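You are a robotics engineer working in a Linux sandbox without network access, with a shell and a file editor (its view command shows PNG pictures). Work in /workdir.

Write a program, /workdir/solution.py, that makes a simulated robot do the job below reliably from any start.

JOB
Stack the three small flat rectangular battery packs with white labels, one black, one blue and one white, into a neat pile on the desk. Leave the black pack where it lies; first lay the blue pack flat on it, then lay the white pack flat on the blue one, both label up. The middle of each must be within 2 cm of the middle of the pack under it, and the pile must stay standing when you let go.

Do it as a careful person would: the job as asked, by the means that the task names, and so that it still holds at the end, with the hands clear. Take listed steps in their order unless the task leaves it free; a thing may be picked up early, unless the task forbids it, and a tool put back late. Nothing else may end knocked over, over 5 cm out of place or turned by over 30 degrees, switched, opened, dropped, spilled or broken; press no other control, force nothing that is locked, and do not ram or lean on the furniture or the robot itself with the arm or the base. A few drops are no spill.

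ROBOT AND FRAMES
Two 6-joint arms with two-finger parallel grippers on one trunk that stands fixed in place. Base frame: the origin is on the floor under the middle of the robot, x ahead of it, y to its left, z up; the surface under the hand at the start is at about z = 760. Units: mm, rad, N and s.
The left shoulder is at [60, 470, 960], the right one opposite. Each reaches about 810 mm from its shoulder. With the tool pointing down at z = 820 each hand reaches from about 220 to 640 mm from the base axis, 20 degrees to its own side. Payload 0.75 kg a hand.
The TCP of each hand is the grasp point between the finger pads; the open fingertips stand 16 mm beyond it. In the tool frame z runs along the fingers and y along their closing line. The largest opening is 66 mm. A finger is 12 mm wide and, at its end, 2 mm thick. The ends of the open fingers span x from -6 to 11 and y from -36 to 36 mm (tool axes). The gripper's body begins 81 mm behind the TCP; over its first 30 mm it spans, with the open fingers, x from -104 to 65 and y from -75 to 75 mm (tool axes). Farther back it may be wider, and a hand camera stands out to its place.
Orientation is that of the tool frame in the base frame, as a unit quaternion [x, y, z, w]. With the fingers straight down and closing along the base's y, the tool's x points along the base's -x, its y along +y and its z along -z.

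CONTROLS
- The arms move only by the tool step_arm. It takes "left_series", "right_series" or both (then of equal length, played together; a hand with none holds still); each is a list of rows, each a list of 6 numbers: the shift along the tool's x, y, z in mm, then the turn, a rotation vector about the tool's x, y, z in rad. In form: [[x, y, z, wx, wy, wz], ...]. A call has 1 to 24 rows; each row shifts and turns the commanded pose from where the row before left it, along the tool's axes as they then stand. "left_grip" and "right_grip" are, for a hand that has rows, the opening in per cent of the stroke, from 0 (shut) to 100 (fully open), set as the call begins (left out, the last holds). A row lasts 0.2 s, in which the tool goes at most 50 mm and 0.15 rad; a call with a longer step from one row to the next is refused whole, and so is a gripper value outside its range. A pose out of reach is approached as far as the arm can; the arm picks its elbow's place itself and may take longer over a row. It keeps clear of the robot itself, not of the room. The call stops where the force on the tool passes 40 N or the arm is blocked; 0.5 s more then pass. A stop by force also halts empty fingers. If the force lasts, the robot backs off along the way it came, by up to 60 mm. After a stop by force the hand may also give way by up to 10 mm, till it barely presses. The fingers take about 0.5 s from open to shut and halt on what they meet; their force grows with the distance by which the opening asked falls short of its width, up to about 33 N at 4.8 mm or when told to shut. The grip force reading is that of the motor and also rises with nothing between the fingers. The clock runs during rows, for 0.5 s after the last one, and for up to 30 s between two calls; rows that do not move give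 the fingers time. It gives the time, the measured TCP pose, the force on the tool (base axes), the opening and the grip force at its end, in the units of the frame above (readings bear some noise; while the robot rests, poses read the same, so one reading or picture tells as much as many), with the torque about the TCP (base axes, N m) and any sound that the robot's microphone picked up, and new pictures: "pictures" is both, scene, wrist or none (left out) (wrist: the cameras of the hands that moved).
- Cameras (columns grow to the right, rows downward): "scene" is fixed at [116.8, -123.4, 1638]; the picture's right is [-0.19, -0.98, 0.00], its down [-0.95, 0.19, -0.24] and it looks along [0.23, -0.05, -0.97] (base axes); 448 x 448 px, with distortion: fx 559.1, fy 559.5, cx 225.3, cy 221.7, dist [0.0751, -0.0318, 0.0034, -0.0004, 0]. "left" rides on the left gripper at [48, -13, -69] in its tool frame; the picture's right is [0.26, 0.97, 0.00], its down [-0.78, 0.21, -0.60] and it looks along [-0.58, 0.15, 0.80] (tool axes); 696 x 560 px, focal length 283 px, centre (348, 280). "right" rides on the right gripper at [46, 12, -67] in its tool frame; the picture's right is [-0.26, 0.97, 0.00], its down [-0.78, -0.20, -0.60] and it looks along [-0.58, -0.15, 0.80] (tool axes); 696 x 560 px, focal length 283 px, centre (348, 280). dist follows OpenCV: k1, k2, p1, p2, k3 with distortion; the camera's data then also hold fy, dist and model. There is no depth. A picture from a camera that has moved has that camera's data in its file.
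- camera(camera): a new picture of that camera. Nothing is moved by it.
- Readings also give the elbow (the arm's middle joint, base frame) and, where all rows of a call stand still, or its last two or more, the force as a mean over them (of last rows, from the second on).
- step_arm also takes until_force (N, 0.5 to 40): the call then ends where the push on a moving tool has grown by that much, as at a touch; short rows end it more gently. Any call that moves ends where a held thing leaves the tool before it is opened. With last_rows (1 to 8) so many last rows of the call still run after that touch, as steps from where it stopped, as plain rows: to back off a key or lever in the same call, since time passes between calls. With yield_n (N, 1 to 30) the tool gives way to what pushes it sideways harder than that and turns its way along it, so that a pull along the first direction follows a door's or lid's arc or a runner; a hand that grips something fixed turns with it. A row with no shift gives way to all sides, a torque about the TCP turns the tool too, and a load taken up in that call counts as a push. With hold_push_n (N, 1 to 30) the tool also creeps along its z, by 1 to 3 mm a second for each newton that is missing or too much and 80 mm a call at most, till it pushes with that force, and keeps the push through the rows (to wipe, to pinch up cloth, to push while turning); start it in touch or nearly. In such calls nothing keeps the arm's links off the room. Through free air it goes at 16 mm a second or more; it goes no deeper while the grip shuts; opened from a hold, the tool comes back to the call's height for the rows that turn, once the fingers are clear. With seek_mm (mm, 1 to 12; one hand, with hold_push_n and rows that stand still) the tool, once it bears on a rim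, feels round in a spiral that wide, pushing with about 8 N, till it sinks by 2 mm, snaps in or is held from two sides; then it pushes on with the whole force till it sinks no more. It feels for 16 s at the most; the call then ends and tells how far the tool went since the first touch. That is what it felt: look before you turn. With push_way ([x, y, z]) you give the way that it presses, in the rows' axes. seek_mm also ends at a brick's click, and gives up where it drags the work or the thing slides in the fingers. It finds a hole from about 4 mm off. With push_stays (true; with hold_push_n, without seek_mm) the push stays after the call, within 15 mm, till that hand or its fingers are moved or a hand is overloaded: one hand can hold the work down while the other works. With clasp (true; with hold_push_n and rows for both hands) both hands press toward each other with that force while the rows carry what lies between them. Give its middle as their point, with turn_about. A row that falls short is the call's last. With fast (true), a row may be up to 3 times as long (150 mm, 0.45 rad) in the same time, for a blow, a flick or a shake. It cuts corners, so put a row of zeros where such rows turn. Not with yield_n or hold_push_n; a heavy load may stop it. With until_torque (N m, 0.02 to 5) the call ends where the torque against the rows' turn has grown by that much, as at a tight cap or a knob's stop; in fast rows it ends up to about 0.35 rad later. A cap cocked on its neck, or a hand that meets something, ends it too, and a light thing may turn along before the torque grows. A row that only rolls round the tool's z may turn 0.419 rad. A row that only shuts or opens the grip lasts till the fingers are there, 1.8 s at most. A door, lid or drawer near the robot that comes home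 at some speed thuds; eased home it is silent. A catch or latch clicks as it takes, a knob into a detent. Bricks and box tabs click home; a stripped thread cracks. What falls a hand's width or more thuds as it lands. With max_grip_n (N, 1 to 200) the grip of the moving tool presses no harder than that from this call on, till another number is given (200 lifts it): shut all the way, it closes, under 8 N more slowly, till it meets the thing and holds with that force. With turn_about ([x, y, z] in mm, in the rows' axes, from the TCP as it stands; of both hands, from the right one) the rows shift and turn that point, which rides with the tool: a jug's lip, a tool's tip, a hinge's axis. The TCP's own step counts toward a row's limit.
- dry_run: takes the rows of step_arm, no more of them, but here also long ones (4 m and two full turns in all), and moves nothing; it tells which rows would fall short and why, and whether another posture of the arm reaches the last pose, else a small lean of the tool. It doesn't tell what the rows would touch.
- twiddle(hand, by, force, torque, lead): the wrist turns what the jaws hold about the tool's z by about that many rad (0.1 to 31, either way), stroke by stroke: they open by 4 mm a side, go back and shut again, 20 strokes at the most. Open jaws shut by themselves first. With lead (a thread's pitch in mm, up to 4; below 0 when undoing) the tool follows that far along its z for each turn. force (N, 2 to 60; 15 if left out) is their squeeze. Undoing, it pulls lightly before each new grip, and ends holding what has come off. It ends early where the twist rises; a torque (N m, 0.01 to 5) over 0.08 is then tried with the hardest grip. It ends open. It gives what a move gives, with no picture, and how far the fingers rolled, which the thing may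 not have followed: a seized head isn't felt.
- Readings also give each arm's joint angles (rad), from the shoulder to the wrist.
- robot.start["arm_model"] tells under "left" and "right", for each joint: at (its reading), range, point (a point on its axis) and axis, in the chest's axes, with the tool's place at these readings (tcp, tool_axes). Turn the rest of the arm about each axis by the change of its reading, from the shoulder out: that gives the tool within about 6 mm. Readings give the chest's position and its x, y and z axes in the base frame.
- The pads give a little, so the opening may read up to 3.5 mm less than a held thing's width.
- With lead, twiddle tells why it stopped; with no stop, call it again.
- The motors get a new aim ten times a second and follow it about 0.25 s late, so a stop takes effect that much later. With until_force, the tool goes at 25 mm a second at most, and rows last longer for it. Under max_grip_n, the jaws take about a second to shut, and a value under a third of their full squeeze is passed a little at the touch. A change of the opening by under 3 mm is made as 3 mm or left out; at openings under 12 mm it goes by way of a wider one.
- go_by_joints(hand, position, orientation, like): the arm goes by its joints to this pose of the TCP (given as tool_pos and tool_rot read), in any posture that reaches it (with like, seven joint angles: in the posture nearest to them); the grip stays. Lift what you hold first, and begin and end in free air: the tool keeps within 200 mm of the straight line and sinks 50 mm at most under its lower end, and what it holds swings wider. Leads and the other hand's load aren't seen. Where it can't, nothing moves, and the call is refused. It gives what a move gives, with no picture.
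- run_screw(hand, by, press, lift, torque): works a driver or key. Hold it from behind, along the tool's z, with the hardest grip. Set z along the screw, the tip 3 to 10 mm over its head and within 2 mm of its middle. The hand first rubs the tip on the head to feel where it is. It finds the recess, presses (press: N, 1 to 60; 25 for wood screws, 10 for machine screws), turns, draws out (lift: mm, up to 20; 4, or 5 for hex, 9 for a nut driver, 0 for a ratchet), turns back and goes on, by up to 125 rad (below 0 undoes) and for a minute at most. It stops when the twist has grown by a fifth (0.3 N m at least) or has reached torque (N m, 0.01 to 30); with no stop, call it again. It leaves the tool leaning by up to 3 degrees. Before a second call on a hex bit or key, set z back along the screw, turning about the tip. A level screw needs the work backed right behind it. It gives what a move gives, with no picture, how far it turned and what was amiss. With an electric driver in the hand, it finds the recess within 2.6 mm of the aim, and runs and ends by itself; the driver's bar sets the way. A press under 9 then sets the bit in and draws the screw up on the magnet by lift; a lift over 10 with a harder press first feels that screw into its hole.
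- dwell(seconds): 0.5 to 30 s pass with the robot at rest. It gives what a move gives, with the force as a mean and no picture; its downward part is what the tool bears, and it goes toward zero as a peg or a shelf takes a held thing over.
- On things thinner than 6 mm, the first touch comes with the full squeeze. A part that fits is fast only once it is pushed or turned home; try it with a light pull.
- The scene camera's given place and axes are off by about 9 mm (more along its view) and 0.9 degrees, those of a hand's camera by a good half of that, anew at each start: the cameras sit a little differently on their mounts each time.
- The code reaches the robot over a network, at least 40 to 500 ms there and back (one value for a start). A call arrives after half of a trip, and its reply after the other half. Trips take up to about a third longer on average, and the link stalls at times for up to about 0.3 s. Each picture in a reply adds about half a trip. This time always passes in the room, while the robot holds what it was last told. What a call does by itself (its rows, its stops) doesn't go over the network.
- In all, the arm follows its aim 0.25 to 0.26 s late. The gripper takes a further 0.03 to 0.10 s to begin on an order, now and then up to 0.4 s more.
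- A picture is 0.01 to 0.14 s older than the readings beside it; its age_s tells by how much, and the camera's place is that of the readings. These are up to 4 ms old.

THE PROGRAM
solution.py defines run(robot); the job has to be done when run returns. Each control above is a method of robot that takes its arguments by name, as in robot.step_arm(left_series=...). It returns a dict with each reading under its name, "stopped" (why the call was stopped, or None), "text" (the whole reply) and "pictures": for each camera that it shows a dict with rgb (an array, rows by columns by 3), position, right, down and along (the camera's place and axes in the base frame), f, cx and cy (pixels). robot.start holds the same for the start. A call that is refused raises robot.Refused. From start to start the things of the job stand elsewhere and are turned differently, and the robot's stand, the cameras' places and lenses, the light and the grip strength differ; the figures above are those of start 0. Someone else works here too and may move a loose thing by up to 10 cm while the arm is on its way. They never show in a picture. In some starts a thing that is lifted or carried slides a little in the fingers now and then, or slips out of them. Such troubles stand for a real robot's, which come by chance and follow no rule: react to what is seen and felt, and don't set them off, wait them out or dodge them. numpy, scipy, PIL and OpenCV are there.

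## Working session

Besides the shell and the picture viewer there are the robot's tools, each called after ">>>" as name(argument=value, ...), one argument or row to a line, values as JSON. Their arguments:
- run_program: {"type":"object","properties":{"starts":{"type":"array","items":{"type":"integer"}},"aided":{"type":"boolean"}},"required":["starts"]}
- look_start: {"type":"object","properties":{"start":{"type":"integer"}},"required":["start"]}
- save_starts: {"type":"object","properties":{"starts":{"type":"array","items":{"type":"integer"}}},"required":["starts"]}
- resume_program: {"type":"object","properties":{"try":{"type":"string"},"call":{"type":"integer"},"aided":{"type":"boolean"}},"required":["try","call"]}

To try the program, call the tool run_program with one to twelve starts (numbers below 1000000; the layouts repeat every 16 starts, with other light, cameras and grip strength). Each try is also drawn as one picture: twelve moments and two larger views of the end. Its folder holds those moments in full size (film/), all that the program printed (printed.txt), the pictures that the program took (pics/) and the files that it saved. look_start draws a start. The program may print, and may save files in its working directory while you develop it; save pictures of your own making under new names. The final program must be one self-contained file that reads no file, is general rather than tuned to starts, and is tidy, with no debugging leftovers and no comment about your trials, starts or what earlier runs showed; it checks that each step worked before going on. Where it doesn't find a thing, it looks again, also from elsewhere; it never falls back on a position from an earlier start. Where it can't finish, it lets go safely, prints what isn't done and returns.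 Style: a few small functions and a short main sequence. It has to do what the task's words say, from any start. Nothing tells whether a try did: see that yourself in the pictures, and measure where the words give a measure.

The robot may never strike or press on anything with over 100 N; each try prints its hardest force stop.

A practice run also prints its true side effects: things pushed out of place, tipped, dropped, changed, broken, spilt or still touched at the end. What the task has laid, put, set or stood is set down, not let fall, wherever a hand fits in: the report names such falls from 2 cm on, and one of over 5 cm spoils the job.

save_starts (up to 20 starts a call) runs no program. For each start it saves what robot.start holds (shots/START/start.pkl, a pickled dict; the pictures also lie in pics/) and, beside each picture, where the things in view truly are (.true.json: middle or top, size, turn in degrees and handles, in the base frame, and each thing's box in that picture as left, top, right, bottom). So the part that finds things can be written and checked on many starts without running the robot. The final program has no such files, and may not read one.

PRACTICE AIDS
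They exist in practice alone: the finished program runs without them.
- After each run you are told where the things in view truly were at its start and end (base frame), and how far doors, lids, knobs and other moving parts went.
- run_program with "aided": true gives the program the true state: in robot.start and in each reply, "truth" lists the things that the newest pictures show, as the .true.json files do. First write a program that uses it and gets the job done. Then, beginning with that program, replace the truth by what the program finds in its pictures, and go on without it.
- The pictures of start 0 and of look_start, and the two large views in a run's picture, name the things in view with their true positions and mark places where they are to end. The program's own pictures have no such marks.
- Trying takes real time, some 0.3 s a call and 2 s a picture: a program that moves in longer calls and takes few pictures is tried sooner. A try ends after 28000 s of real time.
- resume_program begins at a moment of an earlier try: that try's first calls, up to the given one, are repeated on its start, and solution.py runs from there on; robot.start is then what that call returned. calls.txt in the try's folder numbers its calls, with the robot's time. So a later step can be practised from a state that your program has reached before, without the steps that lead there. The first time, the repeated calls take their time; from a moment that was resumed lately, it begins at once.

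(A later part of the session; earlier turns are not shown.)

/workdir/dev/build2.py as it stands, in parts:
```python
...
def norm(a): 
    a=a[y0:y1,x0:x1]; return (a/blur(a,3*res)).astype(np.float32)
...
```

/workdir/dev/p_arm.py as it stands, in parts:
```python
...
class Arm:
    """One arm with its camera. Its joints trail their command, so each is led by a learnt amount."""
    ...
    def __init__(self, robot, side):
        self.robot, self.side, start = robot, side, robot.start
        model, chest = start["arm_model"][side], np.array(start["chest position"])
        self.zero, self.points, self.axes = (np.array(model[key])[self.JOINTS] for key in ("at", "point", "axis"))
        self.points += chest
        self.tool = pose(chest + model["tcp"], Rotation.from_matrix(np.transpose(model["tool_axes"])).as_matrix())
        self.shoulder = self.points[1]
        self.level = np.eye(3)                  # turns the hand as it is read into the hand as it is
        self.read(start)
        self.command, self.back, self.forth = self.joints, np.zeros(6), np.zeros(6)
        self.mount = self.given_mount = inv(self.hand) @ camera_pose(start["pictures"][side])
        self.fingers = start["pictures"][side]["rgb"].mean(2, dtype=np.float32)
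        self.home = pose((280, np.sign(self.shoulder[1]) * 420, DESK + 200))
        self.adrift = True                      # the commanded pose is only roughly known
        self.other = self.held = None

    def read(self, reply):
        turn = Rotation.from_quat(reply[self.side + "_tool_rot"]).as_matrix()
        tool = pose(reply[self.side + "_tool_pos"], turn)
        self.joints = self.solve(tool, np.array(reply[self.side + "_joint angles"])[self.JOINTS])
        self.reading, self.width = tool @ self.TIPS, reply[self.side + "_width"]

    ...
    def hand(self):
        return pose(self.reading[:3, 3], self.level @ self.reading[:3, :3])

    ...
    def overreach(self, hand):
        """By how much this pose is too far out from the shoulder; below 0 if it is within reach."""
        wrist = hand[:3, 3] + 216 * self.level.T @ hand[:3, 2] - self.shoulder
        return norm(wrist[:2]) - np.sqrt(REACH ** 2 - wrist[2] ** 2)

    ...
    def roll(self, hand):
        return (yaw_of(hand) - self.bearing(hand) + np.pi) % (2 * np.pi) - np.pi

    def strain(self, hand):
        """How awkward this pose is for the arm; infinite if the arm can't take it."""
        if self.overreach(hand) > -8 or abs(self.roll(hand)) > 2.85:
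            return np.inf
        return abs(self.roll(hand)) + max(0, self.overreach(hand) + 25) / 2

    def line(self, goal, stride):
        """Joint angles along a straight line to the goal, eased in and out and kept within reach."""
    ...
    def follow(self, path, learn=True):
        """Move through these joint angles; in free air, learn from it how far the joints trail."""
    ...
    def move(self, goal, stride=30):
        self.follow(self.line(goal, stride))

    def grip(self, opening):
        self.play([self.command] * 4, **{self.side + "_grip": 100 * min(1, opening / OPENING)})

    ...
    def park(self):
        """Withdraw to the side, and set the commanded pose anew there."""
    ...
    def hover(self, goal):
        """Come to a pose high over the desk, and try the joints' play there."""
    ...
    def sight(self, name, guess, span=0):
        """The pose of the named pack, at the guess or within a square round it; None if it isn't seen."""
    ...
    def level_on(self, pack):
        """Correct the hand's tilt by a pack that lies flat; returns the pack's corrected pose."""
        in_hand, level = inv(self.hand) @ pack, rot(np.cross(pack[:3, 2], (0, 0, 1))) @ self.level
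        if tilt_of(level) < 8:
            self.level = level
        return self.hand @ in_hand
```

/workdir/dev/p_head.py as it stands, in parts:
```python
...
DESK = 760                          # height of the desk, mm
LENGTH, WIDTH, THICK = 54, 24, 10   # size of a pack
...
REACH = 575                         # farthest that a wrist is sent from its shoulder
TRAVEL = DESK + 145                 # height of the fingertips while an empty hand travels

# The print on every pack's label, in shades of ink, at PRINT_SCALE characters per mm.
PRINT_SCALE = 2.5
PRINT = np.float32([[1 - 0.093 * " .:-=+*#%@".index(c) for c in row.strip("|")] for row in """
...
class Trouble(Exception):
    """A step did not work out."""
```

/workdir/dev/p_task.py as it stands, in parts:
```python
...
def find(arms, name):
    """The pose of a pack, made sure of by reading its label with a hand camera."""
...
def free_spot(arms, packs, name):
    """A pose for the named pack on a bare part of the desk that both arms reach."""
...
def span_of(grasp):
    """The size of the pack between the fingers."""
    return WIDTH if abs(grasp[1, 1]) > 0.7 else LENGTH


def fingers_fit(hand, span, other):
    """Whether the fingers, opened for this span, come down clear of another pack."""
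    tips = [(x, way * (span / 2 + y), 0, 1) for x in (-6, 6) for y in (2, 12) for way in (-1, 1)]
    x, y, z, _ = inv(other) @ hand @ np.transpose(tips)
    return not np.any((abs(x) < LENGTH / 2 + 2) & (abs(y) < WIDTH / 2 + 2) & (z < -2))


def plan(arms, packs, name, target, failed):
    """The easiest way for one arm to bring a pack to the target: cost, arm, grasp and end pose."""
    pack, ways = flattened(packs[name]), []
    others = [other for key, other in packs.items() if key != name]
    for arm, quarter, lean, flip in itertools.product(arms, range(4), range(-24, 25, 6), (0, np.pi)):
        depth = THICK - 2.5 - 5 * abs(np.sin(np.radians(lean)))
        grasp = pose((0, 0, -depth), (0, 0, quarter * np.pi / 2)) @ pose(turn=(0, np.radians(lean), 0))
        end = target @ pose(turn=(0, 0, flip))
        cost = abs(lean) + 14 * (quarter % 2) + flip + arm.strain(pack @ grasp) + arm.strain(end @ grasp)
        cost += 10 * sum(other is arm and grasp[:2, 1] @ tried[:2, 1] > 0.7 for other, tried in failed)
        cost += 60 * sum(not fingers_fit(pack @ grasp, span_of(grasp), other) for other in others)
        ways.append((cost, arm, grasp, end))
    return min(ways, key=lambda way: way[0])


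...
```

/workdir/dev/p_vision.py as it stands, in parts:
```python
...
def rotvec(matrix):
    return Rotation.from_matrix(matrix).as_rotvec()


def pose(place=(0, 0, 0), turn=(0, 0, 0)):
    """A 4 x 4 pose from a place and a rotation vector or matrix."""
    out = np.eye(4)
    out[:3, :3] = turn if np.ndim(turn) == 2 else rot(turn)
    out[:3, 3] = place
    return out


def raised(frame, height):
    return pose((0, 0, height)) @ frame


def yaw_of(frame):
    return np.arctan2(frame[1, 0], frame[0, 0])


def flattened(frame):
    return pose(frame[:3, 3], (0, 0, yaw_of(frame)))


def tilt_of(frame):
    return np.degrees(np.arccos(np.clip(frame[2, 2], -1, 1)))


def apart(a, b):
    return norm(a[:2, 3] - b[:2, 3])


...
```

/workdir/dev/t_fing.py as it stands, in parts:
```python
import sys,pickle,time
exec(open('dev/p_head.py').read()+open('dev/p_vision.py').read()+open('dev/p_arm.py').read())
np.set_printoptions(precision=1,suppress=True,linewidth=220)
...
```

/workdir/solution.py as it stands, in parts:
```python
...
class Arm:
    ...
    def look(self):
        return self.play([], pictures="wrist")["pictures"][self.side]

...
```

```bash
cd /workdir && python3 - <<'E'
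s=open('dev/p_task.py').read()
i=s.index('def plan(')
s=s[:i]+'''def beside(arm, hand):
    """A pose next to this one, from which the camera sees past the held pack to what lies under it."""
    return pose(flattened(hand)[:3, :3] @ (20, -45 * np.sign(arm.given_mount[1, 3]), 0)) @ hand


def plan(arms, packs, name, target, tried):
    """The easiest way for one arm to bring a pack to the target: cost, arm, grasp and turn at the end."""
    pack, ways = flattened(packs[name]), []
    others = [other for key, other in packs.items() if key != name]
    for arm, quarter, lean, flip in itertools.product(arms, range(4), range(-24, 25, 6), (0, np.pi)):
        depth = THICK - 2.5 - 5 * abs(np.sin(np.radians(lean)))
        grasp = pose((0, 0, -depth), (0, 0, quarter * np.pi / 2)) @ pose(turn=(0, np.radians(lean), 0))
        turn = pose(turn=(0, 0, flip))
        start, end = pack @ grasp, target @ turn @ grasp
        cost = abs(lean) + 14 * (quarter % 2) + flip + arm.strain(start) + arm.strain(end)
        cost += max(0, arm.overreach(beside(arm, end))) / 2
        cost += 60 * sum(not fingers_fit(start, span_of(grasp), other) for other in others)
        cost += 8 * sum(other is arm and grasp[:2, 1] @ old[:2, 1] > 0.7 for other, old in tried)
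        ways.append((cost, arm, grasp, turn))
    return min(ways, key=lambda way: way[0])


def see(arm, packs, name, span=140):
    """Look at a lying pack again and note its pose; returns how far that is from the last one."""
    before = packs.pop(name)
    pack = arm.sight(name, before, span)
    if pack is None:
        raise Trouble(f"the {name} pack is not where it was expected")
    packs[name] = pack
    return apart(before, pack)


def see_held(arm, name):
    """The pose of the pack in the hand, as the camera shows it now."""
    pack = arm.sight(name, arm.hand @ arm.held, 100)
    if pack is None or arm.width < WIDTH - 6:
        raise Trouble(f"the {name} pack does not sit in the {arm.side} hand as it should")
    arm.held = inv(arm.hand) @ pack
    return arm.held


def steer(arm, look, slack):
    """Move the hand to the goal that look() sees, again and again till it is there."""
    for attempt in range(7):
        goal = look()
        error = inv(goal) @ arm.hand
        if np.all(abs(error[:3, 3]) < np.multiply(slack, 1 + attempt / 4)) and norm(rotvec(error[:3, :3])) < 0.05:
            return
        arm.move(goal, 12)
    raise Trouble(f"the {arm.side} hand does not get to its place")


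def approach(arm, packs, name, grasp):
    """Bring the open hand by eye to just over its grasp on a lying pack."""
    def goal(height):
        return flattened(packs[name]) @ grasp @ pose((0, 0, height))

    arm.hover(goal(TRAVEL - DESK))
    for span, next_height in ((300, 65), (200, 30), (140, None)):
        see(arm, packs, name, span)
        packs[name] = arm.level_on(packs[name])
        if abs(arm.roll(goal(0))) > 2.95 or arm.overreach(goal(0)) > 0:
            raise Trouble(f"the {name} pack lies otherwise than was planned for")
        if next_height:
            arm.move(goal(next_height), 20)


def pick(arm, packs, name, grasp):
    """Grasp a pack and lift it just over the others."""
    def goal(height):
        if see(arm, packs, name) > 8:
            raise Trouble(f"the {name} pack has moved")
        return flattened(packs[name]) @ grasp @ pose((0, 0, height))

    approach(arm, packs, name, grasp)
    arm.grip(span_of(grasp) + 20)
    steer(arm, lambda: goal(13), (4, 2, 3))
    steer(arm, lambda: goal(0), (4, 2.5, 1))
    arm.source = packs.pop(name)
    arm.held = inv(arm.hand) @ arm.source
    arm.grip(0)
    if abs(arm.width + 1 - span_of(grasp)) > 4:
        raise Trouble(f"the fingers did not close squarely on the {name} pack")
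    arm.move(carried(arm, packs, arm.source), 8)
    see_held(arm, name)


def carried(arm, packs, place):
    """The hand's pose that holds its pack over this place, just clear of the other packs."""
    top = max([place[2, 3] - THICK, DESK + THICK] + [pack[2, 3] for pack in packs.values()])
    return raised(flattened(place), top + THICK + CLEARANCE - place[2, 3]) @ inv(arm.held)


def set_down(arm, depth):
    """Lower the hand till its pack bears on something, by depth at most; then let go and rise."""
    start = arm.hand
    for sunk in np.linspace(0, depth, 1 + int(np.ceil(depth / 2.5)))[1:]:
        arm.follow(arm.line(raised(start, -sunk), 12), learn=False)
        if arm.hand[2, 3] - (start[2, 3] - sunk) > 3:
            break
    arm.grip(arm.width + 20)
    arm.held = None
    arm.move(raised(arm.hand, 35), 8)


def lay(arm, packs, name, end, doubt):
    """Lay the held pack at the end pose, whose height is known to within doubt."""
    def goal(height):
        return raised(end, height) @ inv(see_held(arm, name))

    arm.move(carried(arm, packs, end), 15)
    steer(arm, lambda: goal(doubt + 9), (3, 2, 3))
    steer(arm, lambda: goal(doubt + 3), (2, 1.2, 1.5))
    set_down(arm, (arm.hand @ arm.held)[2, 3] - end[2, 3] + doubt)
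    packs[name] = end
    see(arm, packs, name)


def put_aside(arms, packs, name, tried):
    """Lay a pack on a bare spot from which either arm can take it."""
    spot = free_spot(arms, packs, name)
    cost, arm, grasp, turn = plan(arms, packs, name, spot, tried)
    if cost == np.inf:
        del packs[name]
        raise Trouble(f"the {name} pack is out of reach")
    tried.append((arm, grasp))
    pick(arm, packs, name, grasp)
    lay(arm, packs, name, raised(spot @ turn, min(5, arm.source[2, 3] - spot[2, 3])), 7)
    tried.clear()


def stack(arms, packs, upper, lower, tried):
    """Lay the upper pack on the lower one, and check that it lies there flat and in the middle."""
    def target():
        return raised(flattened(packs[lower]), THICK)

    for name in (lower, upper):
        if name not in packs:
            packs[name] = find(arms, name)
    if apart(packs[upper], packs[lower]) < 50 or plan(arms, packs, upper, target(), [])[0] > 40:
        put_aside(arms, packs, upper, tried)
    cost, arm, grasp, turn = plan(arms, packs, upper, target(), tried)
    if cost == np.inf:
        del packs[lower]
        raise Trouble(f"the {lower} pack is out of reach")
    tried.append((arm, grasp))
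    approach(arm, packs, lower, turn @ grasp)
    pick(arm, packs, upper, grasp)
    end = target() @ turn
    arm.move(beside(arm, carried(arm, packs, end)), 15)
    if see(arm, packs, lower) > 7:
        end = target() @ turn
    lay(arm, packs, upper, end, 1)
    error = inv(end) @ packs[upper]
    if np.any(abs(error[:3, 3]) > (8, 5, 3)) or tilt_of(error) > 5:
        raise Trouble(f"the {upper} pack does not lie squarely on the {lower} one")
    tried.clear()


def withdraw(arms, packs):
    """Put back what is still held, and take both hands away."""
    for arm in arms:
        for _ in range(3):
            try:
                if arm.held is not None and arm.width > 5:
                    arm.move(carried(arm, packs, arm.source), 15)
                    set_down(arm, 50)
                arm.held = None
                arm.park()
                break
            except Trouble as trouble:
                print(trouble)


def run(robot):
    arms = [Arm(robot, "left"), Arm(robot, "right")]
    arms[0].other, arms[1].other = arms[::-1]
    packs, tried, to_do = {}, [], [("blue", "black"), ("white", "blue")]
    for _ in range(ATTEMPTS):
        try:
            while to_do:
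                stack(arms, packs, *to_do[0], tried)
                del to_do[0]
        except (Trouble, robot.Refused) as trouble:
            print(f"Trying again, since {trouble}.")
        withdraw(arms, packs)
        if not to_do:
            print("The pile stands: black, blue, white.")
            return
    for upper, lower in to_do:
        print(f"Not done: the {upper} pack is not laid on the {lower} one.")
'''
open('dev/p_task.py','w').write(s)
s=open('dev/p_head.py').read().replace('''hand travels
''','''hand travels
CLEARANCE = 16                      # gap between a carried pack and the others
ATTEMPTS = 12
''')
open('dev/p_head.py','w').write(s)
s=open('dev/p_arm.py').read().replace('self.other = self.held = None','self.other = self.held = self.source = None'); open('dev/p_arm.py','w').write(s)
E
cat > dev/p_debug.py <<'E'


# ================= development only
np.set_printoptions(precision=1,suppress=True,linewidth=220)
import builtins, time as _time
_S={'t':0,'n':0,'truth':{}}
_log=open('trace.txt','w')
def dbg(*a): builtins.print('%6.1f c%3d'%(_S['t'],_S['n']),*a,file=_log,flush=True)
def print(*a): builtins.print('%.0f'%_S['t'],*a); dbg('PRINT',*a)
def _truth(r):
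    for o in r.get('truth') or []:
        if 'cell pack' in o['name'] and 'goal' not in o['name']: _S['truth'][o['name'].split()[0]]=o
class _R:
    def __init__(s,r): s.r=r; s.start=r.start; s.Refused=r.Refused; _truth(r.start)
    def __getattr__(s,k):
        def f(**kw):
            r=getattr(s.r,k)(**kw); _S['n']+=1; _S['t']=r.get('time_s',_S['t']); _truth(r); _S['r']=r
            for h in ('left','right'):
                if h+'_series' in kw and norm(r[h+'_force'])>36: dbg('  force',h,r[h+'_force'])
            if r.get('stopped'): dbg('STOP',r['stopped'])
            for l in r['text'].split('\n'):
                if 'sound' in l or 'heard' in l: dbg('SOUND',l)
            return r
        return f
_fit=fit_print
def fit_print(p,k):
    m,q=_fit(p,k); _S['m']=m; _S['fits']=_S.get('fits',0)+1; return m,q
_sight=Arm.sight
def _s(self,name,guess,span=0):
    _S['fits']=0; P=_sight(self,name,guess,span); o=_S['truth'].get(name)
    if P is None: dbg('  sight',self.side[0],name,'NONE fits',_S['fits'],'truth',o and o['centre']); return P
    dbg('  sight',self.side[0],name,'m%.2f n%d'%(_S['m'],_S['fits']),P[:3,3],'yaw%.1f tilt%.1f'%(np.degrees(yaw_of(P)),tilt_of(P)),'inhand',(inv(self.hand)@P)[:3,3],'w',self.width,
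        *(('-true',P[:3,3]-o['centre']-[0,0,5],'%.1f'%((np.degrees(yaw_of(P))-o['yaw']+180)%360-180)) if o else ()),'E',np.degrees(rotvec(self.level))[:2])
    return P
Arm.sight=_s
_move=Arm.move
def _m(self,goal,stride=30):
    a=self.hand; _move(self,goal,stride); dbg('  move',self.side[0],goal[:3,3],'by',goal[:3,3]-a[:3,3],'err',self.hand[:3,3]-goal[:3,3],'%.1fdeg'%np.degrees(norm(rotvec(goal[:3,:3].T@self.hand[:3,:3]))),'over %.0f'%self.overreach(goal))
Arm.move=_m
_grip=Arm.grip
def _g(self,o): a=self.hand; _grip(self,o); dbg('  grip',self.side[0],'%.0f'%o,self.width,'z %.1f'%a[2,3],self.hand[:3,3]-a[:3,3],'cam',(inv(self.given_mount)@self.mount)[:3,3])
Arm.grip=_g
_plan=plan
def plan(arms,packs,name,target,tried):
    c,a,g,t=_plan(arms,packs,name,target,tried); dbg('PLAN',name,'cost %.1f'%c,a.side,'yaw %.0f lean %.0f'%(np.degrees(yaw_of(g)),np.degrees(np.arcsin(-g[2,0]))),'flip',t[0,0]<0,'target',target[:3,3]); return c,a,g,t
def _wrap(n):
    f=globals()[n]
    def g(*a):
        dbg(n.upper(),*[x for x in a if isinstance(x,(str,float,int))]); r=f(*a)
        if n=='stack': print('stacked',a[2],a[1][a[2]][:3,3],'on',a[1][a[3]][:3,3])
        return r
    globals()[n]=g
for _n in ('find','approach','pick','lay','set_down','put_aside','stack','withdraw'): _wrap(_n)
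_run=run
def run(robot): _run(_R(robot))
E
cat > dev/mk.sh <<'E'
cd /workdir
cat dev/p_head.py dev/p_vision.py dev/p_arm.py dev/p_task.py > dev/final.py
if [ "$1" = final ]; then cp dev/final.py solution.py; else cat dev/final.py dev/p_debug.py > solution.py; fi
python3 -m py_compile solution.py && wc -l dev/final.py
E
sh dev/mk.sh
```

```text
662 dev/final.py
```

>>> run_program(
  starts=[0,1],
  aided=true,
)

```text
start 0: the program ran to its end; ended at 1994 s after 872 calls; force stops 0; side effects: cell pack tipped; picture: runs/008_start0/film.png
truly, at the start (base frame, mm): blue cell pack middle [354.0, -5.0, 765.0], turned -70.0 degrees; black cell pack middle [370.0, -114.0, 765.0], turned 30.0 degrees; white cell pack middle [453.0, -217.0, 765.0], turned -120.0 degrees; cleaning cloth middle [608.0, -452.0, 761.0], its own corners [[526.0, -373.0, 761.0], [529.0, -530.0, 761.0], [686.0, -530.0, 761.0], [683.0, -372.0, 761.0]], 100% lying open; soldering iron middle [655.0, -280.0, 798.0], turned 90.0 degrees; black precision screwdriver middle [647.0, 163.0, 769.0], turned 161.0 degrees; green thumbstick board middle [640.0, -95.0, 772.0], turned -85.0 degrees; silicone heat mat middle [638.0, -88.0, 761.0], turned -88.0 degrees; soldering iron cord middle [621.0, -218.0, 766.0]; foam swab middle [662.0, 25.0, 763.0], turned -8.0 degrees; soldering iron stand middle [672.0, -280.0, 782.0], turned -90.0 degrees; used thumb cap middle [720.0, -425.0, 770.0], turned -90.0 degrees; used thumb cap middle [730.0, -380.0, 770.0], turned -90.0 degrees; white direction pad middle [730.0, -485.0, 764.0], turned -70.0 degrees; grey-faced rumble motor middle [689.0, 218.0, 772.0], turned -86.0 degrees; pouch battery middle [697.0, 245.0, 773.0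], turned -62.0 degrees
truly, at the end (base frame, mm): blue cell pack middle [370.0, -114.0, 775.0], turned 30.0 degrees; black cell pack middle [370.0, -114.0, 765.0], turned 30.0 degrees; white cell pack middle [408.0, -190.0, 765.0], turned -46.0 degrees; cleaning cloth middle [608.0, -452.0, 761.0], its own corners [[526.0, -373.0, 761.0], [529.0, -530.0, 761.0], [686.0, -530.0, 761.0], [683.0, -372.0, 761.0]], 100% lying open; screw dish middle [615.0, 485.0, 772.0], turned -90.0 degrees; soldering iron middle [655.0, -280.0, 798.0], turned 90.0 degrees
truly, parts that move: soldering temperature dial turns from 0 (shut) to 250 (open) degrees: 130 at the start, 130 to 130 on the way, 130 at the end; soldering station switch slides from 0 (shut) to 10 (open) mm: 0 at the start, 0 to 0 on the way, 0 at the end; right trigger turns from 0 (shut) to 18 (open) degrees: -0 at the start, -0 to -0 on the way, -0 at the end; right bumper button slides from 0 (shut) to 1 (open) mm: -0 at the start, -0 to -0 on the way, -0 at the end; inner thumbstick turns from 0 (shut) to 22 (open) degrees: 0 at the start, 0 to 0 on the way, 0 at the end; outer thumbstick turns from 0 (shut) to 22 (open) degrees: 0 at the start, 0 to 0 on the way, 0 at the end; left trigger turns from 0 (shut) to 18 (open) degrees: -0 at the start, -0 to -0 on the way, -0 at the end; bath start key slides from 0 (shut) to 2 (open) mm: -0 at the start, -0 to -0 on the way, -0 at the end
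130 stacked blue [ 370.5 -100.4  779.5] on [ 371.6 -100.7  769.6]
216 Trying again, since the right arm was stopped: stopped in row 14 (right hand): the held thing left the tool; the commanded pose is now the measured one.
384 Trying again, since the white pack is nowhere to be seen.
547 Trying again, since the white pack is nowhere to be seen.
702 Trying again, since the white pack is nowhere to be seen.
862 Trying again, since the white pack is nowhere to be seen.
1016 Trying again, since the white pack is nowhere to be seen.
1168 Trying again, since the white pack is nowhere to be seen.
1332 Trying again, since the white pack is nowhere to be seen.
1486 Trying again, since the white pack is nowhere to be seen.
1644 Trying again, since the white pack is nowhere to be seen.
1824 Trying again, since the white pack is nowhere to be seen.
1987 Trying again, since the white pack is nowhere to be seen.
1994 Not done: the white pack is not laid on the blue one.

start 1: the program ran to its end; ended at 1820 s after 824 calls; force stops 0; side effects: none; picture: runs/008_start1/film.png
truly, at the start (base frame, mm): blue cell pack middle [395.0, 190.0, 765.0], turned -70.0 degrees; black cell pack middle [424.0, 60.0, 765.0], turned 166.0 degrees; white cell pack middle [305.0, -138.0, 765.0], turned -120.0 degrees; black precision screwdriver middle [597.0, 163.0, 769.0], turned 161.0 degrees; green thumbstick board middle [590.0, -95.0, 772.0], turned -85.0 degrees; silicone heat mat middle [588.0, -88.0, 761.0], turned -88.0 degrees; soldering iron cord middle [571.0, -218.0, 766.0]; grey-faced rumble motor middle [639.0, 218.0, 772.0], turned -86.0 degrees; pouch battery middle [647.0, 245.0, 773.0], turned -62.0 degrees; soldering iron middle [605.0,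 -280.0, 798.0], turned 90.0 degrees; silver-faced rumble motor middle [661.0, 268.0, 772.0], turned -94.0 degrees; work mat middle [653.0, 247.0, 761.0], turned -90.0 degrees; opened game controller middle [691.0, 229.0, 792.0], turned -107.0 degrees; screw dish middle [565.0, 485.0, 772.0], turned -90.0 degrees; inner thumbstick middle [691.0, 248.0, 771.0], turned to 0.0 degrees (shut 0.0, open 22.0); right trigger middle [713.0, 173.0, 800.0], turned to -0.0 degrees (shut 0.0, open 18.0)
truly, at the end (base frame, mm): blue cell pack middle [424.0, 60.0, 775.0], turned 166.0 degrees; black cell pack middle [424.0, 60.0, 765.0], turned 166.0 degrees; white cell pack middle [328.0, -23.0, 765.0], turned -120.0 degrees; cleaning cloth middle [558.0, -452.0, 761.0], its own corners [[476.0, -373.0, 761.0], [479.0, -530.0, 761.0], [636.0, -530.0, 761.0], [633.0, -372.0, 761.0]], 100% lying open; screw dish middle [565.0, 485.0, 772.0], turned -90.0 degrees; soldering iron middle [605.0, -280.0, 798.0], turned 90.0 degrees; soldering iron cord middle [571.0, -218.0, 766.0]; soldering iron stand middle [622.0, -280.0, 782.0], turned -90.0 degrees; repair card middle [560.0, 680.0, 760.0], turned -86.0 degrees; used thumb cap middle [670.0, -425.0, 770.0], turned -90.0 degrees
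truly, parts that move: inner thumbstick turns from 0 (shut) to 22 (open) degrees: 0 at the start, 0 to 0 on the way, 0 at the end; right trigger turns from 0 (shut) to 18 (open) degrees: -0 at the start, -0 to -0 on the way, -0 at the end; soldering temperature dial turns from 0 (shut) to 250 (open) degrees: 130 at the start, 130 to 130 on the way, 130 at the end; soldering station switch slides from 0 (shut) to 10 (open) mm: 0 at the start, 0 to 0 on the way, 0 at the end; left trigger turns from 0 (shut) to 18 (open) degrees: -0 at the start, -0 to -0 on the way, -0 at the end; right bumper button slides from 0 (shut) to 1 (open) mm: -0 at the start, -0 to -0 on the way, -0 at the end; outer thumbstick turns from 0 (shut) to 22 (open) degrees: 0 at the start, 0 to 0 on the way, 0 at the end; left bumper button slides from 0 (shut) to 1 (open) mm: -0 at the start, -0 to -0 on the way, -0 at the end
138 stacked blue [423.9  53.6 785.1] on [423.3  55.2 772.2]
254 Trying again, since the blue pack lies otherwise than was planned for.
332 Trying again, since the blue pack is not where it was expected.
510 Trying again, since the blue pack is nowhere to be seen.
652 Trying again, since the blue pack is nowhere to be seen.
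804 Trying again, since the blue pack is nowhere to be seen.
957 Trying again, since the blue pack is nowhere to be seen.
1098 Trying again, since the blue pack is nowhere to be seen.
1239 Trying again, since the blue pack is nowhere to be seen.
1380 Trying again, since the blue pack is nowhere to be seen.
1521 Trying again, since the blue pack is nowhere to be seen.
1662 Trying again, since the blue pack is nowhere to be seen.
1814 Trying again, since the blue pack is nowhere to be seen.
1820 Not done: the white pack is not laid on the blue one.
```

```bash
cd /workdir && head -125 runs/008_start0/trace.txt | cut -c1-190
```

```text
   0.0 c  0 STACK blue black
   0.0 c  0 FIND black
   6.4 c  2   move l [280. 420. 960.] by [-72.9 391.4   5.8] err [ 1.7 -1.6 -1.5] 1.0deg over -307
   8.0 c  3   grip l 66 66.0 z 958.5 [-0.4  0.3  0.2] cam [-0. -0.  0.]
  11.8 c  5   move r [ 280. -420.  960.] by [-133.2  -32.8  -56.3] err [ 0.6  0.6 -0.6] 0.5deg over -307
  13.5 c  6   grip r 66 66.0 z 959.4 [-0.2 -0.1 -0.2] cam [0. 0. 0.]
  21.1 c  9   move r [ 363.9 -110.9  905. ] by [ 83.7 308.5 -53.6] err [-1.2 -3.7 -6.3] 0.9deg over -82
  26.1 c 12   sight r black m0.98 n2 [373.6 -92.  769.8] yaw29.2 tilt3.8 inhand [  33.3    5.7 -111.2] w 66.0 -true [ 3.6 22.  -0.2] -0.8 E [0. 0.]
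  26.1 c 12 FIND blue
  28.2 c 13   move r [ 360.2 -116.9  905. ] by [ 0.   0.  22.5] err [0.4 1.1 0.6] 0.2deg over -78
  33.1 c 14   move r [ 280. -420.  960.] by [ -80.6 -304.2   54.4] err [-0.8  0.9  4.9] 1.4deg over -320
  34.8 c 15   grip r 66 66.0 z 964.9 [-0.3 -0.2 -0.2] cam [  0.3   4.5 -13.5]
  44.1 c 19   move r [348.8  -0.4 905. ] by [ 70.2 418.8 -59.7] err [-0.3 -1.4 -2.9] 0.4deg over -15
  49.1 c 22   sight r blue m0.98 n2 [349.1  14.4 770.1] yaw-70.7 tilt0.9 inhand [  19.3   11.1 -116.5] w 66.0 -true [-4.9 19.4  0.1] -0.7 E [-2.7  2.7]
  49.1 c 22 PLAN blue cost 4.7 right yaw 0 lean -0 flip False target [368.4 -97.2 778.3]
  49.1 c 22 PLAN blue cost 4.7 right yaw 0 lean -0 flip False target [368.4 -97.2 778.3]
  49.1 c 22 APPROACH black
  52.0 c 23   move r [368.4 -97.2 905.8] by [ 18.5 -93.1  18.6] err [-1.2  1.3  2.4] 0.4deg over -80
  57.0 c 26   sight r black m0.98 n1 [371.  -96.8 770.2] yaw29.2 tilt2.1 inhand [   0.5   -2.5 -139.2] w 66.0 -true [ 1.  17.2  0.2] -0.8 E [-2.4  1.8]
  60.0 c 27   move r [ 370.  -101.9  827.8] by [  1.2  -5.3 -81.6] err [-1.1 -0.3 -1.5] 0.3deg over -106
  60.8 c 28   sight r black m0.98 n1 [ 370.5 -101.1  770. ] yaw29.2 tilt1.3 inhand [  2.4   0.4 -55.9] w 66.0 -true [ 0.5 12.9  0. ] -0.8 E [-4.5  2.2]
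  62.9 c 29   move r [ 369.8 -100.   792.5] by [  1.    2.4 -33.4] err [0.  0.3 0.4] 0.2deg over -107
  63.8 c 30   sight r black m0.99 n1 [369.4 -99.5 770.4] yaw29.3 tilt0.4 inhand [ -0.2   0.4 -22.3] w 66.0 -true [-0.6 14.5  0.4] -0.7 E [-3.4  2.9]
  63.8 c 30 PICK blue
  63.8 c 30 APPROACH blue
  66.5 c 31   move r [369.7 -99.8 905. ] by [  0.    0.  112.3] err [ 0.  -0.2  1.9] 0.3deg over -87
  72.0 c 32   move r [350.8  14.8 907.7] by [-18.9 114.8   0.7] err [ 1.2  0.3 -2.1] 0.4deg over -1
  77.0 c 35   sight r blue m0.98 n2 [348.4   7.2 769.1] yaw-70.4 tilt0.1 inhand [   6.5   -3.  -132.1] w 66.0 -true [-5.6 12.2 -0.9] -0.4 E [-3.2  2.6]
  80.1 c 36   move r [348.7   7.  826.6] by [ -1.8  -8.2 -74.5] err [0.1 0.2 1.3] 0.2deg over -27
  81.0 c 37   sight r blue m0.98 n1 [349.3   6.1 769.4] yaw-70.6 tilt0.2 inhand [  0.9   0.1 -58.1] w 66.0 -true [-4.7 11.1 -0.6] -0.6 E [-3.3  2.5]
  83.1 c 38   move r [349.3   6.3 791.9] by [  0.5  -0.6 -35.6] err [ 0.3  0.9 -0.2] 0.4deg over -31
  84.0 c 39   sight r blue m0.96 n1 [349.7   6.  770. ] yaw-70.6 tilt0.7 inhand [  1.1  -0.3 -21.4] w 66.0 -true [-4.3 11.  -0. ] -0.6 E [-3.1  2.5]
  86.1 c 40   grip r 44 44.0 z 791.4 [-0.3 -1.3 -2.3] cam [  0.3   4.5 -13.5]
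  87.1 c 41   sight r blue m0.96 n1 [349.8   5.6 769.5] yaw-70.7 tilt0.7 inhand [  0.    0.3 -19.5] w 44.0 -true [-4.2 10.6 -0.5] -0.7 E [-3.3  1.8]
  89.0 c 42   move r [349.8   5.6 775. ] by [  0.5  -0.  -14. ] err [-0.5 -0.2 -0.9] 0.1deg over -32
  89.9 c 43   sight r blue m0.94 n1 [349.7   5.5 769.9] yaw-70.7 tilt0.5 inhand [-1.1  1.3 -2.5] w 44.0 -true [-4.3 10.5 -0.1] -0.7 E [-3.3  1.8]
  90.9 c 44   sight r blue m0.94 n1 [349.7   5.4 769.9] yaw-70.7 tilt0.3 inhand [-1.1  1.2 -2.6] w 44.0 -true [-4.3 10.4 -0.1] -0.7 E [-3.3  1.8]
  92.7 c 45   move r [349.7   5.4 762.4] by [  0.8   1.4 -10.1] err [-0.8 -1.9 -0.8] 0.7deg over -32
  93.6 c 46   sight r blue m0.90 n1 [349.6   5.4 769.8] yaw-70.6 tilt0.5 inhand [-1.5  1.3  8.5] w 44.0 -true [-4.4 10.4 -0.2] -0.6 E [-3.3  1.8]
  95.6 c 47   grip r 0 22.8 z 761.3 [ 1.1 -0.3 -0.3] cam [  0.3   4.5 -13.5]
  98.2 c 48   move r [348.8   3.4 787.9] by [-1.1  0.3 26.9] err [ 0.1 -0.7 -0.5] 0.2deg over -29
  99.0 c 49   sight r blue m0.84 n1 [348.3   4.3 795.8] yaw-71.4 tilt0.9 inhand [-1.5 -0.3  8. ] w 22.8 -true [-3.7 10.3 -1.2] -0.4 E [-3.3  1.8]
 109.5 c 51   move r [ 410.4 -127.8  788.3] by [  61.4 -130.7    0.5] err [1.8 0.5 2.3] 0.7deg over -95
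 110.4 c 52   sight r black m0.98 n1 [ 371.6 -100.7  769.6] yaw29.3 tilt0.8 inhand [-22.   43.8 -20.2] w 22.8 -true [ 1.6 13.3 -0.4] -0.7 E [-3.3  1.8]
 110.4 c 52 LAY blue 1
 113.0 c 53   move r [370.7 -98.6 788.3] by [-41.4  28.8  -2.4] err [-0.7  0.7  0.9] 0.2deg over -100
 113.9 c 54   sight r blue m0.99 n1 [367.9 -98.9 794.8] yaw29.4 tilt1.7 inhand [-2.2 -0.1  5.4] w 22.8 -true [-0.1 14.1  0.8] -0.6 E [-3.3  1.8]
 115.7 c 55   move r [371.3 -98.4 784.9] by [ 1.5 -0.5 -4.5] err [-0.6 -0.4  1.2] 0.2deg over -97
 116.6 c 56   sight r blue m0.99 n1 [369.1 -99.8 791.6] yaw29.3 tilt0.2 inhand [-2.2 -0.1  5.4] w 22.8 -true [ 0.1 14.2 -0.4] -0.7 E [-3.3  1.8]
 117.5 c 57   sight r blue m0.99 n1 [369.3 -99.8 791.5] yaw29.3 tilt0.1 inhand [-2.2 -0.1  5.4] w 22.8 -true [ 0.3 14.2 -0.5] -0.7 E [-3.3  1.8]
 119.2 c 58   move r [371.3 -98.4 778.9] by [ 0.2  0.3 -7.1] err [ 1.1 -0.6  0.9] 0.3deg over -97
 120.0 c 59   sight r blue m0.99 n1 [ 370.5 -100.2  785. ] yaw29.0 tilt0.1 inhand [-2.2 -0.1  5.4] w 22.8 -true [ 0.5 13.8  0. ] -1.0 E [-3.3  1.8]
 120.0 c 59 SET_DOWN 5.637564861533292
 126.4 c 63   grip r 43 42.8 z 774.4 [ 0.2 -0.6 -2.4] cam [  0.3   4.5 -13.5]
 129.3 c 64   move r [371.9 -99.9 807. ] by [ 0.  0. 35.] err [-0.   0.5 -2. ] 0.2deg over -94
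 130.1 c 65   sight r blue m0.99 n1 [ 370.5 -100.4  779.5] yaw29.1 tilt1.2 inhand [ -1.   -0.2 -26. ] w 42.8 -true [ 0.5 13.6 -0.5] -0.9 E [-3.3  1.8]
 130.1 c 65 PRINT stacked blue [ 370.5 -100.4  779.5] on [ 371.6 -100.7  769.6]
 130.1 c 65 STACK white blue
 130.1 c 65 FIND white
 132.8 c 66   move r [372.1 -99.2 905. ] by [ 0.   0.  99.6] err [-0.5 -0.4  1.1] 0.1deg over -73
 137.9 c 67   move r [ 280. -420.  960.] by [ -91.6 -320.4   53.9] err [-0.3  0.4  5.7] 1.6deg over -317
 139.8 c 68   grip r 66 65.8 z 965.7 [-0.4 -0.5  0.3] cam [  0.3   4.5 -13.5]
 148.8 c 71   move r [ 447.8 -215.8  905. ] by [168.8 204.4 -60.4] err [ 0.2 -2.1 -0.7] 0.1deg over -101
 153.8 c 74   sight r white m0.98 n2 [ 459.2 -208.   769.7] yaw-120.6 tilt1.5 inhand [  17.2    2.9 -122.8] w 65.8 -true [ 6.2  9.  -0.3] -0.6 E [-3.3  1.8]
 153.8 c 74 PLAN white cost 3.1 right yaw 0 lean -0 flip False target [ 370.5 -100.4  789.5]
 153.8 c 74 PLAN white cost 3.1 right yaw 0 lean -0 flip False target [ 370.5 -100.4  789.5]
 153.8 c 74 APPROACH blue
 157.1 c 75   move r [ 370.5 -100.4  917. ] by [-77.8 117.7  24.1] err [ 1.6 -2.4  0.2] 0.4deg over -81
 162.1 c 78   sight r blue m0.98 n2 [367.5 -97.8 780.5] yaw29.3 tilt1.4 inhand [   0.2    3.  -136. ] w 65.8 -true [-2.5 16.2  0.5] -0.7 E [-2.7  3.2]
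 165.2 c 79   move r [ 369.8 -100.1  838. ] by [ -0.3   0.3 -78.6] err [-1.  -0.3 -1.1] 0.4deg over -101
 166.3 c 80   sight r blue m0.98 n1 [ 370.2 -100.5  780. ] yaw29.2 tilt0.9 inhand [  0.9  -0.5 -56.6] w 65.8 -true [ 0.2 13.5 -0. ] -0.8 E [-3.6  2.2]
 168.3 c 81   move r [ 369.3 -100.6  802.4] by [  0.5   0.  -34.1] err [ 0.9 -0.4 -0.4] 0.3deg over -109
 169.2 c 82   sight r blue m0.99 n1 [ 369.7 -100.2  780.3] yaw29.3 tilt0.2 inhand [  0.2   0.9 -21.5] w 65.8 -true [-0.3 13.8  0.3] -0.7 E [-3.8  3.1]
 169.2 c 82 PICK white
 169.2 c 82 APPROACH white
 171.9 c 83   move r [ 370.  -101.1  905. ] by [  0.    0.  103.1] err [-0.6  0.9  0.7] 0.2deg over -88
 180.1 c 85   move r [ 456.2 -206.6  907.1] by [  86.8 -106.4    1.4] err [-0.7  0.4 -1.8] 0.3deg over -93
 185.1 c 88   sight r white m0.97 n2 [ 451.4 -213.5  770.9] yaw-120.7 tilt1.4 inhand [   9.1    2.8 -136.4] w 65.8 -true [-1.6  3.5  0.9] -0.7 E [-3.6  3.1]
 188.2 c 89   move r [ 449.8 -210.5  828.2] by [ -4.4  -6.2 -79. ] err [ 1.9 -0.9  1.5] 0.4deg over -117
 189.0 c 90   sight r white m0.98 n1 [ 450.4 -210.8  770.4] yaw-120.5 tilt0.3 inhand [  0.2  -1.5 -58.8] w 65.8 -true [-2.6  6.2  0.4] -0.5 E [-2.4  3.7]
 191.1 c 91   move r [ 450.7 -210.9  792.9] by [ -0.8   0.6 -36.3] err [-0.9  0.8  0.2] 0.1deg over -120
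 192.0 c 92   sight r white m0.99 n1 [ 450.7 -211.   770.5] yaw-120.8 tilt0.3 inhand [  0.2   1.4 -22.5] w 65.8 -true [-2.3  6.   0.5] -0.8 E [-2.4  3.4]
 194.1 c 93   grip r 44 43.8 z 792.9 [-1.3  0.5 -1.1] cam [  0.3   4.5 -13.5]
 194.9 c 94   sight r white m0.99 n1 [ 450.5 -211.1  770.3] yaw-120.7 tilt0.3 inhand [  0.2   2.7 -21.5] w 43.8 -true [-2.5  5.9  0.3] -0.7 E [-2.7  3.3]
 196.9 c 95   move r [ 450.5 -211.1  775.8] by [  2.1  -1.6 -16. ] err [ 0.1 -0.1  0.5] 0.3deg over -122
 197.8 c 96   sight r white m0.98 n1 [ 450.7 -211.3  770.5] yaw-120.7 tilt0.4 inhand [-0.3  0.1 -5.4] w 43.8 -true [-2.3  5.7  0.5] -0.7 E [-2.7  3.3]
 198.8 c 97   sight r white m0.98 n1 [ 450.6 -211.1  770.7] yaw-120.7 tilt0.3 inhand [-0.5  0.1 -5.1] w 43.8 -true [-2.4  5.9  0.7] -0.7 E [-2.7  3.3]
 200.6 c 98   move r [ 450.6 -211.1  763.2] by [  0.4   0.4 -12.6] err [-0.8 -1.2 -0.8] 0.3deg over -122
 201.4 c 99   sight r white m0.99 n1 [ 450.6 -211.3  770.6] yaw-120.8 tilt0.1 inhand [-1.4  0.2  8.4] w 43.8 -true [-2.4  5.7  0.6] -0.8 E [-2.7  3.3]
 203.4 c100   grip r 0 22.8 z 762.2 [ 0.4  0.2 -0.3] cam [  0.3   4.5 -13.5]
 206.3 c101   move r [ 449.7 -212.4  797.9] by [-0.5 -0.2 36. ] err [-0.7 -0.5 -0.9] 0.5deg over -121
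 207.2 c102   sight r white m0.98 n1 [ 449.7 -211.6  802.2] yaw-121.6 tilt1.7 inhand [-1.2 -0.1  4.8] w 22.8 -true [-2.3  6.4  1.2] -0.6 E [-2.7  3.3]
 216.5 c104 STOP stopped in row 14 (right hand): the held thing left the tool; the commanded pose is now the measured one
 216.5 c104 PRINT Trying again, since the right arm was stopped: stopped in row 14 (right hand): the held thing left the tool; the commanded pose is now the measured one.
 216.5 c104 WITHDRAW
 219.0 c105   move r [ 425.5 -160.9  905. ] by [  0.    0.  106.3] err [ 2.   1.6 10. ] 1.1deg over -88
 223.7 c106   move r [ 280. -420.  960.] by [-147.5 -260.7   45. ] err [0.4 2.1 5.9] 2.0deg over -322
 225.8 c107   grip r 66 65.6 z 965.9 [-1.2 -0.7 -0.9] cam [  0.3   4.5 -13.5]
 226.7 c108 STACK white blue
 226.7 c108 FIND white
 234.9 c110   move r [ 332. -167.  905.] by [ 53.  251.4 -59.7] err [-1.5 -3.7 -3.3] 0.8deg over -161
 239.9 c113   sight r white NONE fits 8 truth [408.0, -190.0, 765.0]
 244.8 c114   move r [ 300. -402.  905.] by [ -29.5 -230.8   15. ] err [-0.3  2.   3.7] 0.5deg over -318
 249.8 c117   sight r white NONE fits 6 truth [408.0, -190.0, 765.0]
 255.9 c118   move r [363. -47. 905.] by [ 63.5 354.2  -4.1] err [ 1.2 -2.1 -3.6] 0.7deg over -47
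 260.8 c121   sight r white NONE fits 7 truth [408.0, -190.0, 765.0]
 267.2 c122   move r [ 280. -420.  960.] by [ -83.1 -370.6   70.1] err [-0.6  1.4  5.8] 1.8deg over -322
 268.9 c123   grip r 66 65.6 z 965.8 [-0.3 -0.1 -0.1] cam [  0.3   4.5 -13.5]
 275.0 c125   move l [280.  80. 905.] by [  -1.1 -338.7  -53.4] err [-2.7  5.3 -5.8] 1.7deg over -104
 280.0 c128   sight l white NONE fits 7 truth [408.0, -190.0, 765.0]
 283.8 c129   move l [420.  80. 905.] by [147.5  -6.4  17.5] err [ 0.5  0.2 -1. ] 0.3deg over -21
 288.8 c132   sight l white NONE fits 3 truth [408.0, -190.0, 765.0]
 292.6 c133   move l [280. 200. 905.] by [-139.6  119.8    7.9] err [ 1.  -0.2  5.4] 0.8deg over -204
 297.6 c136   sight l white NONE fits 3 truth [408.0, -190.0, 765.0]
 301.0 c137   move l [420. 200. 905.] by [139.5   0.3  -8.1] err [ 1.1  0.3 -1.5] 0.4deg over -102
 306.0 c140   sight l white NONE fits 1 truth [408.0, -190.0, 765.0]
 309.6 c141   move l [280. 320. 905.] by [-140.4  120.2    5.5] err [ 0.6 -0.6  3.5] 0.7deg over -286
 314.6 c144   sight l white NONE fits 4 truth [408.0, -190.0, 765.0]
 318.1 c145   move l [420. 320. 905.] by [138.8   2.1  -6.5] err [-0.4  0.3 -1.7] 0.4deg over -162
 323.1 c148   sight l white NONE fits 3 truth [408.0, -190.0, 765.0]
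 327.0 c149   move l [280. 420. 960.] by [-139.6   98.2   61. ] err [-0.4 -0.7  3.5] 1.2deg over -307
 328.6 c150   grip l 66 66.0 z 963.5 [-0.4  0.1 -0.3] cam [-1.8  5.7  3.9]
 334.6 c152   move r [280. -80. 905.] by [  1.  338.9 -60.3] err [-0.1 -1.5 -0.5] 0.4deg over -119
 339.6 c155   sight r white NONE fits 5 truth [408.0, -190.0, 765.0]
 343.2 c156   move r [420. -80. 905.] by [137.    2.1   9.8] err [-1.5  0.1 -2.2] 0.5deg over -37
```

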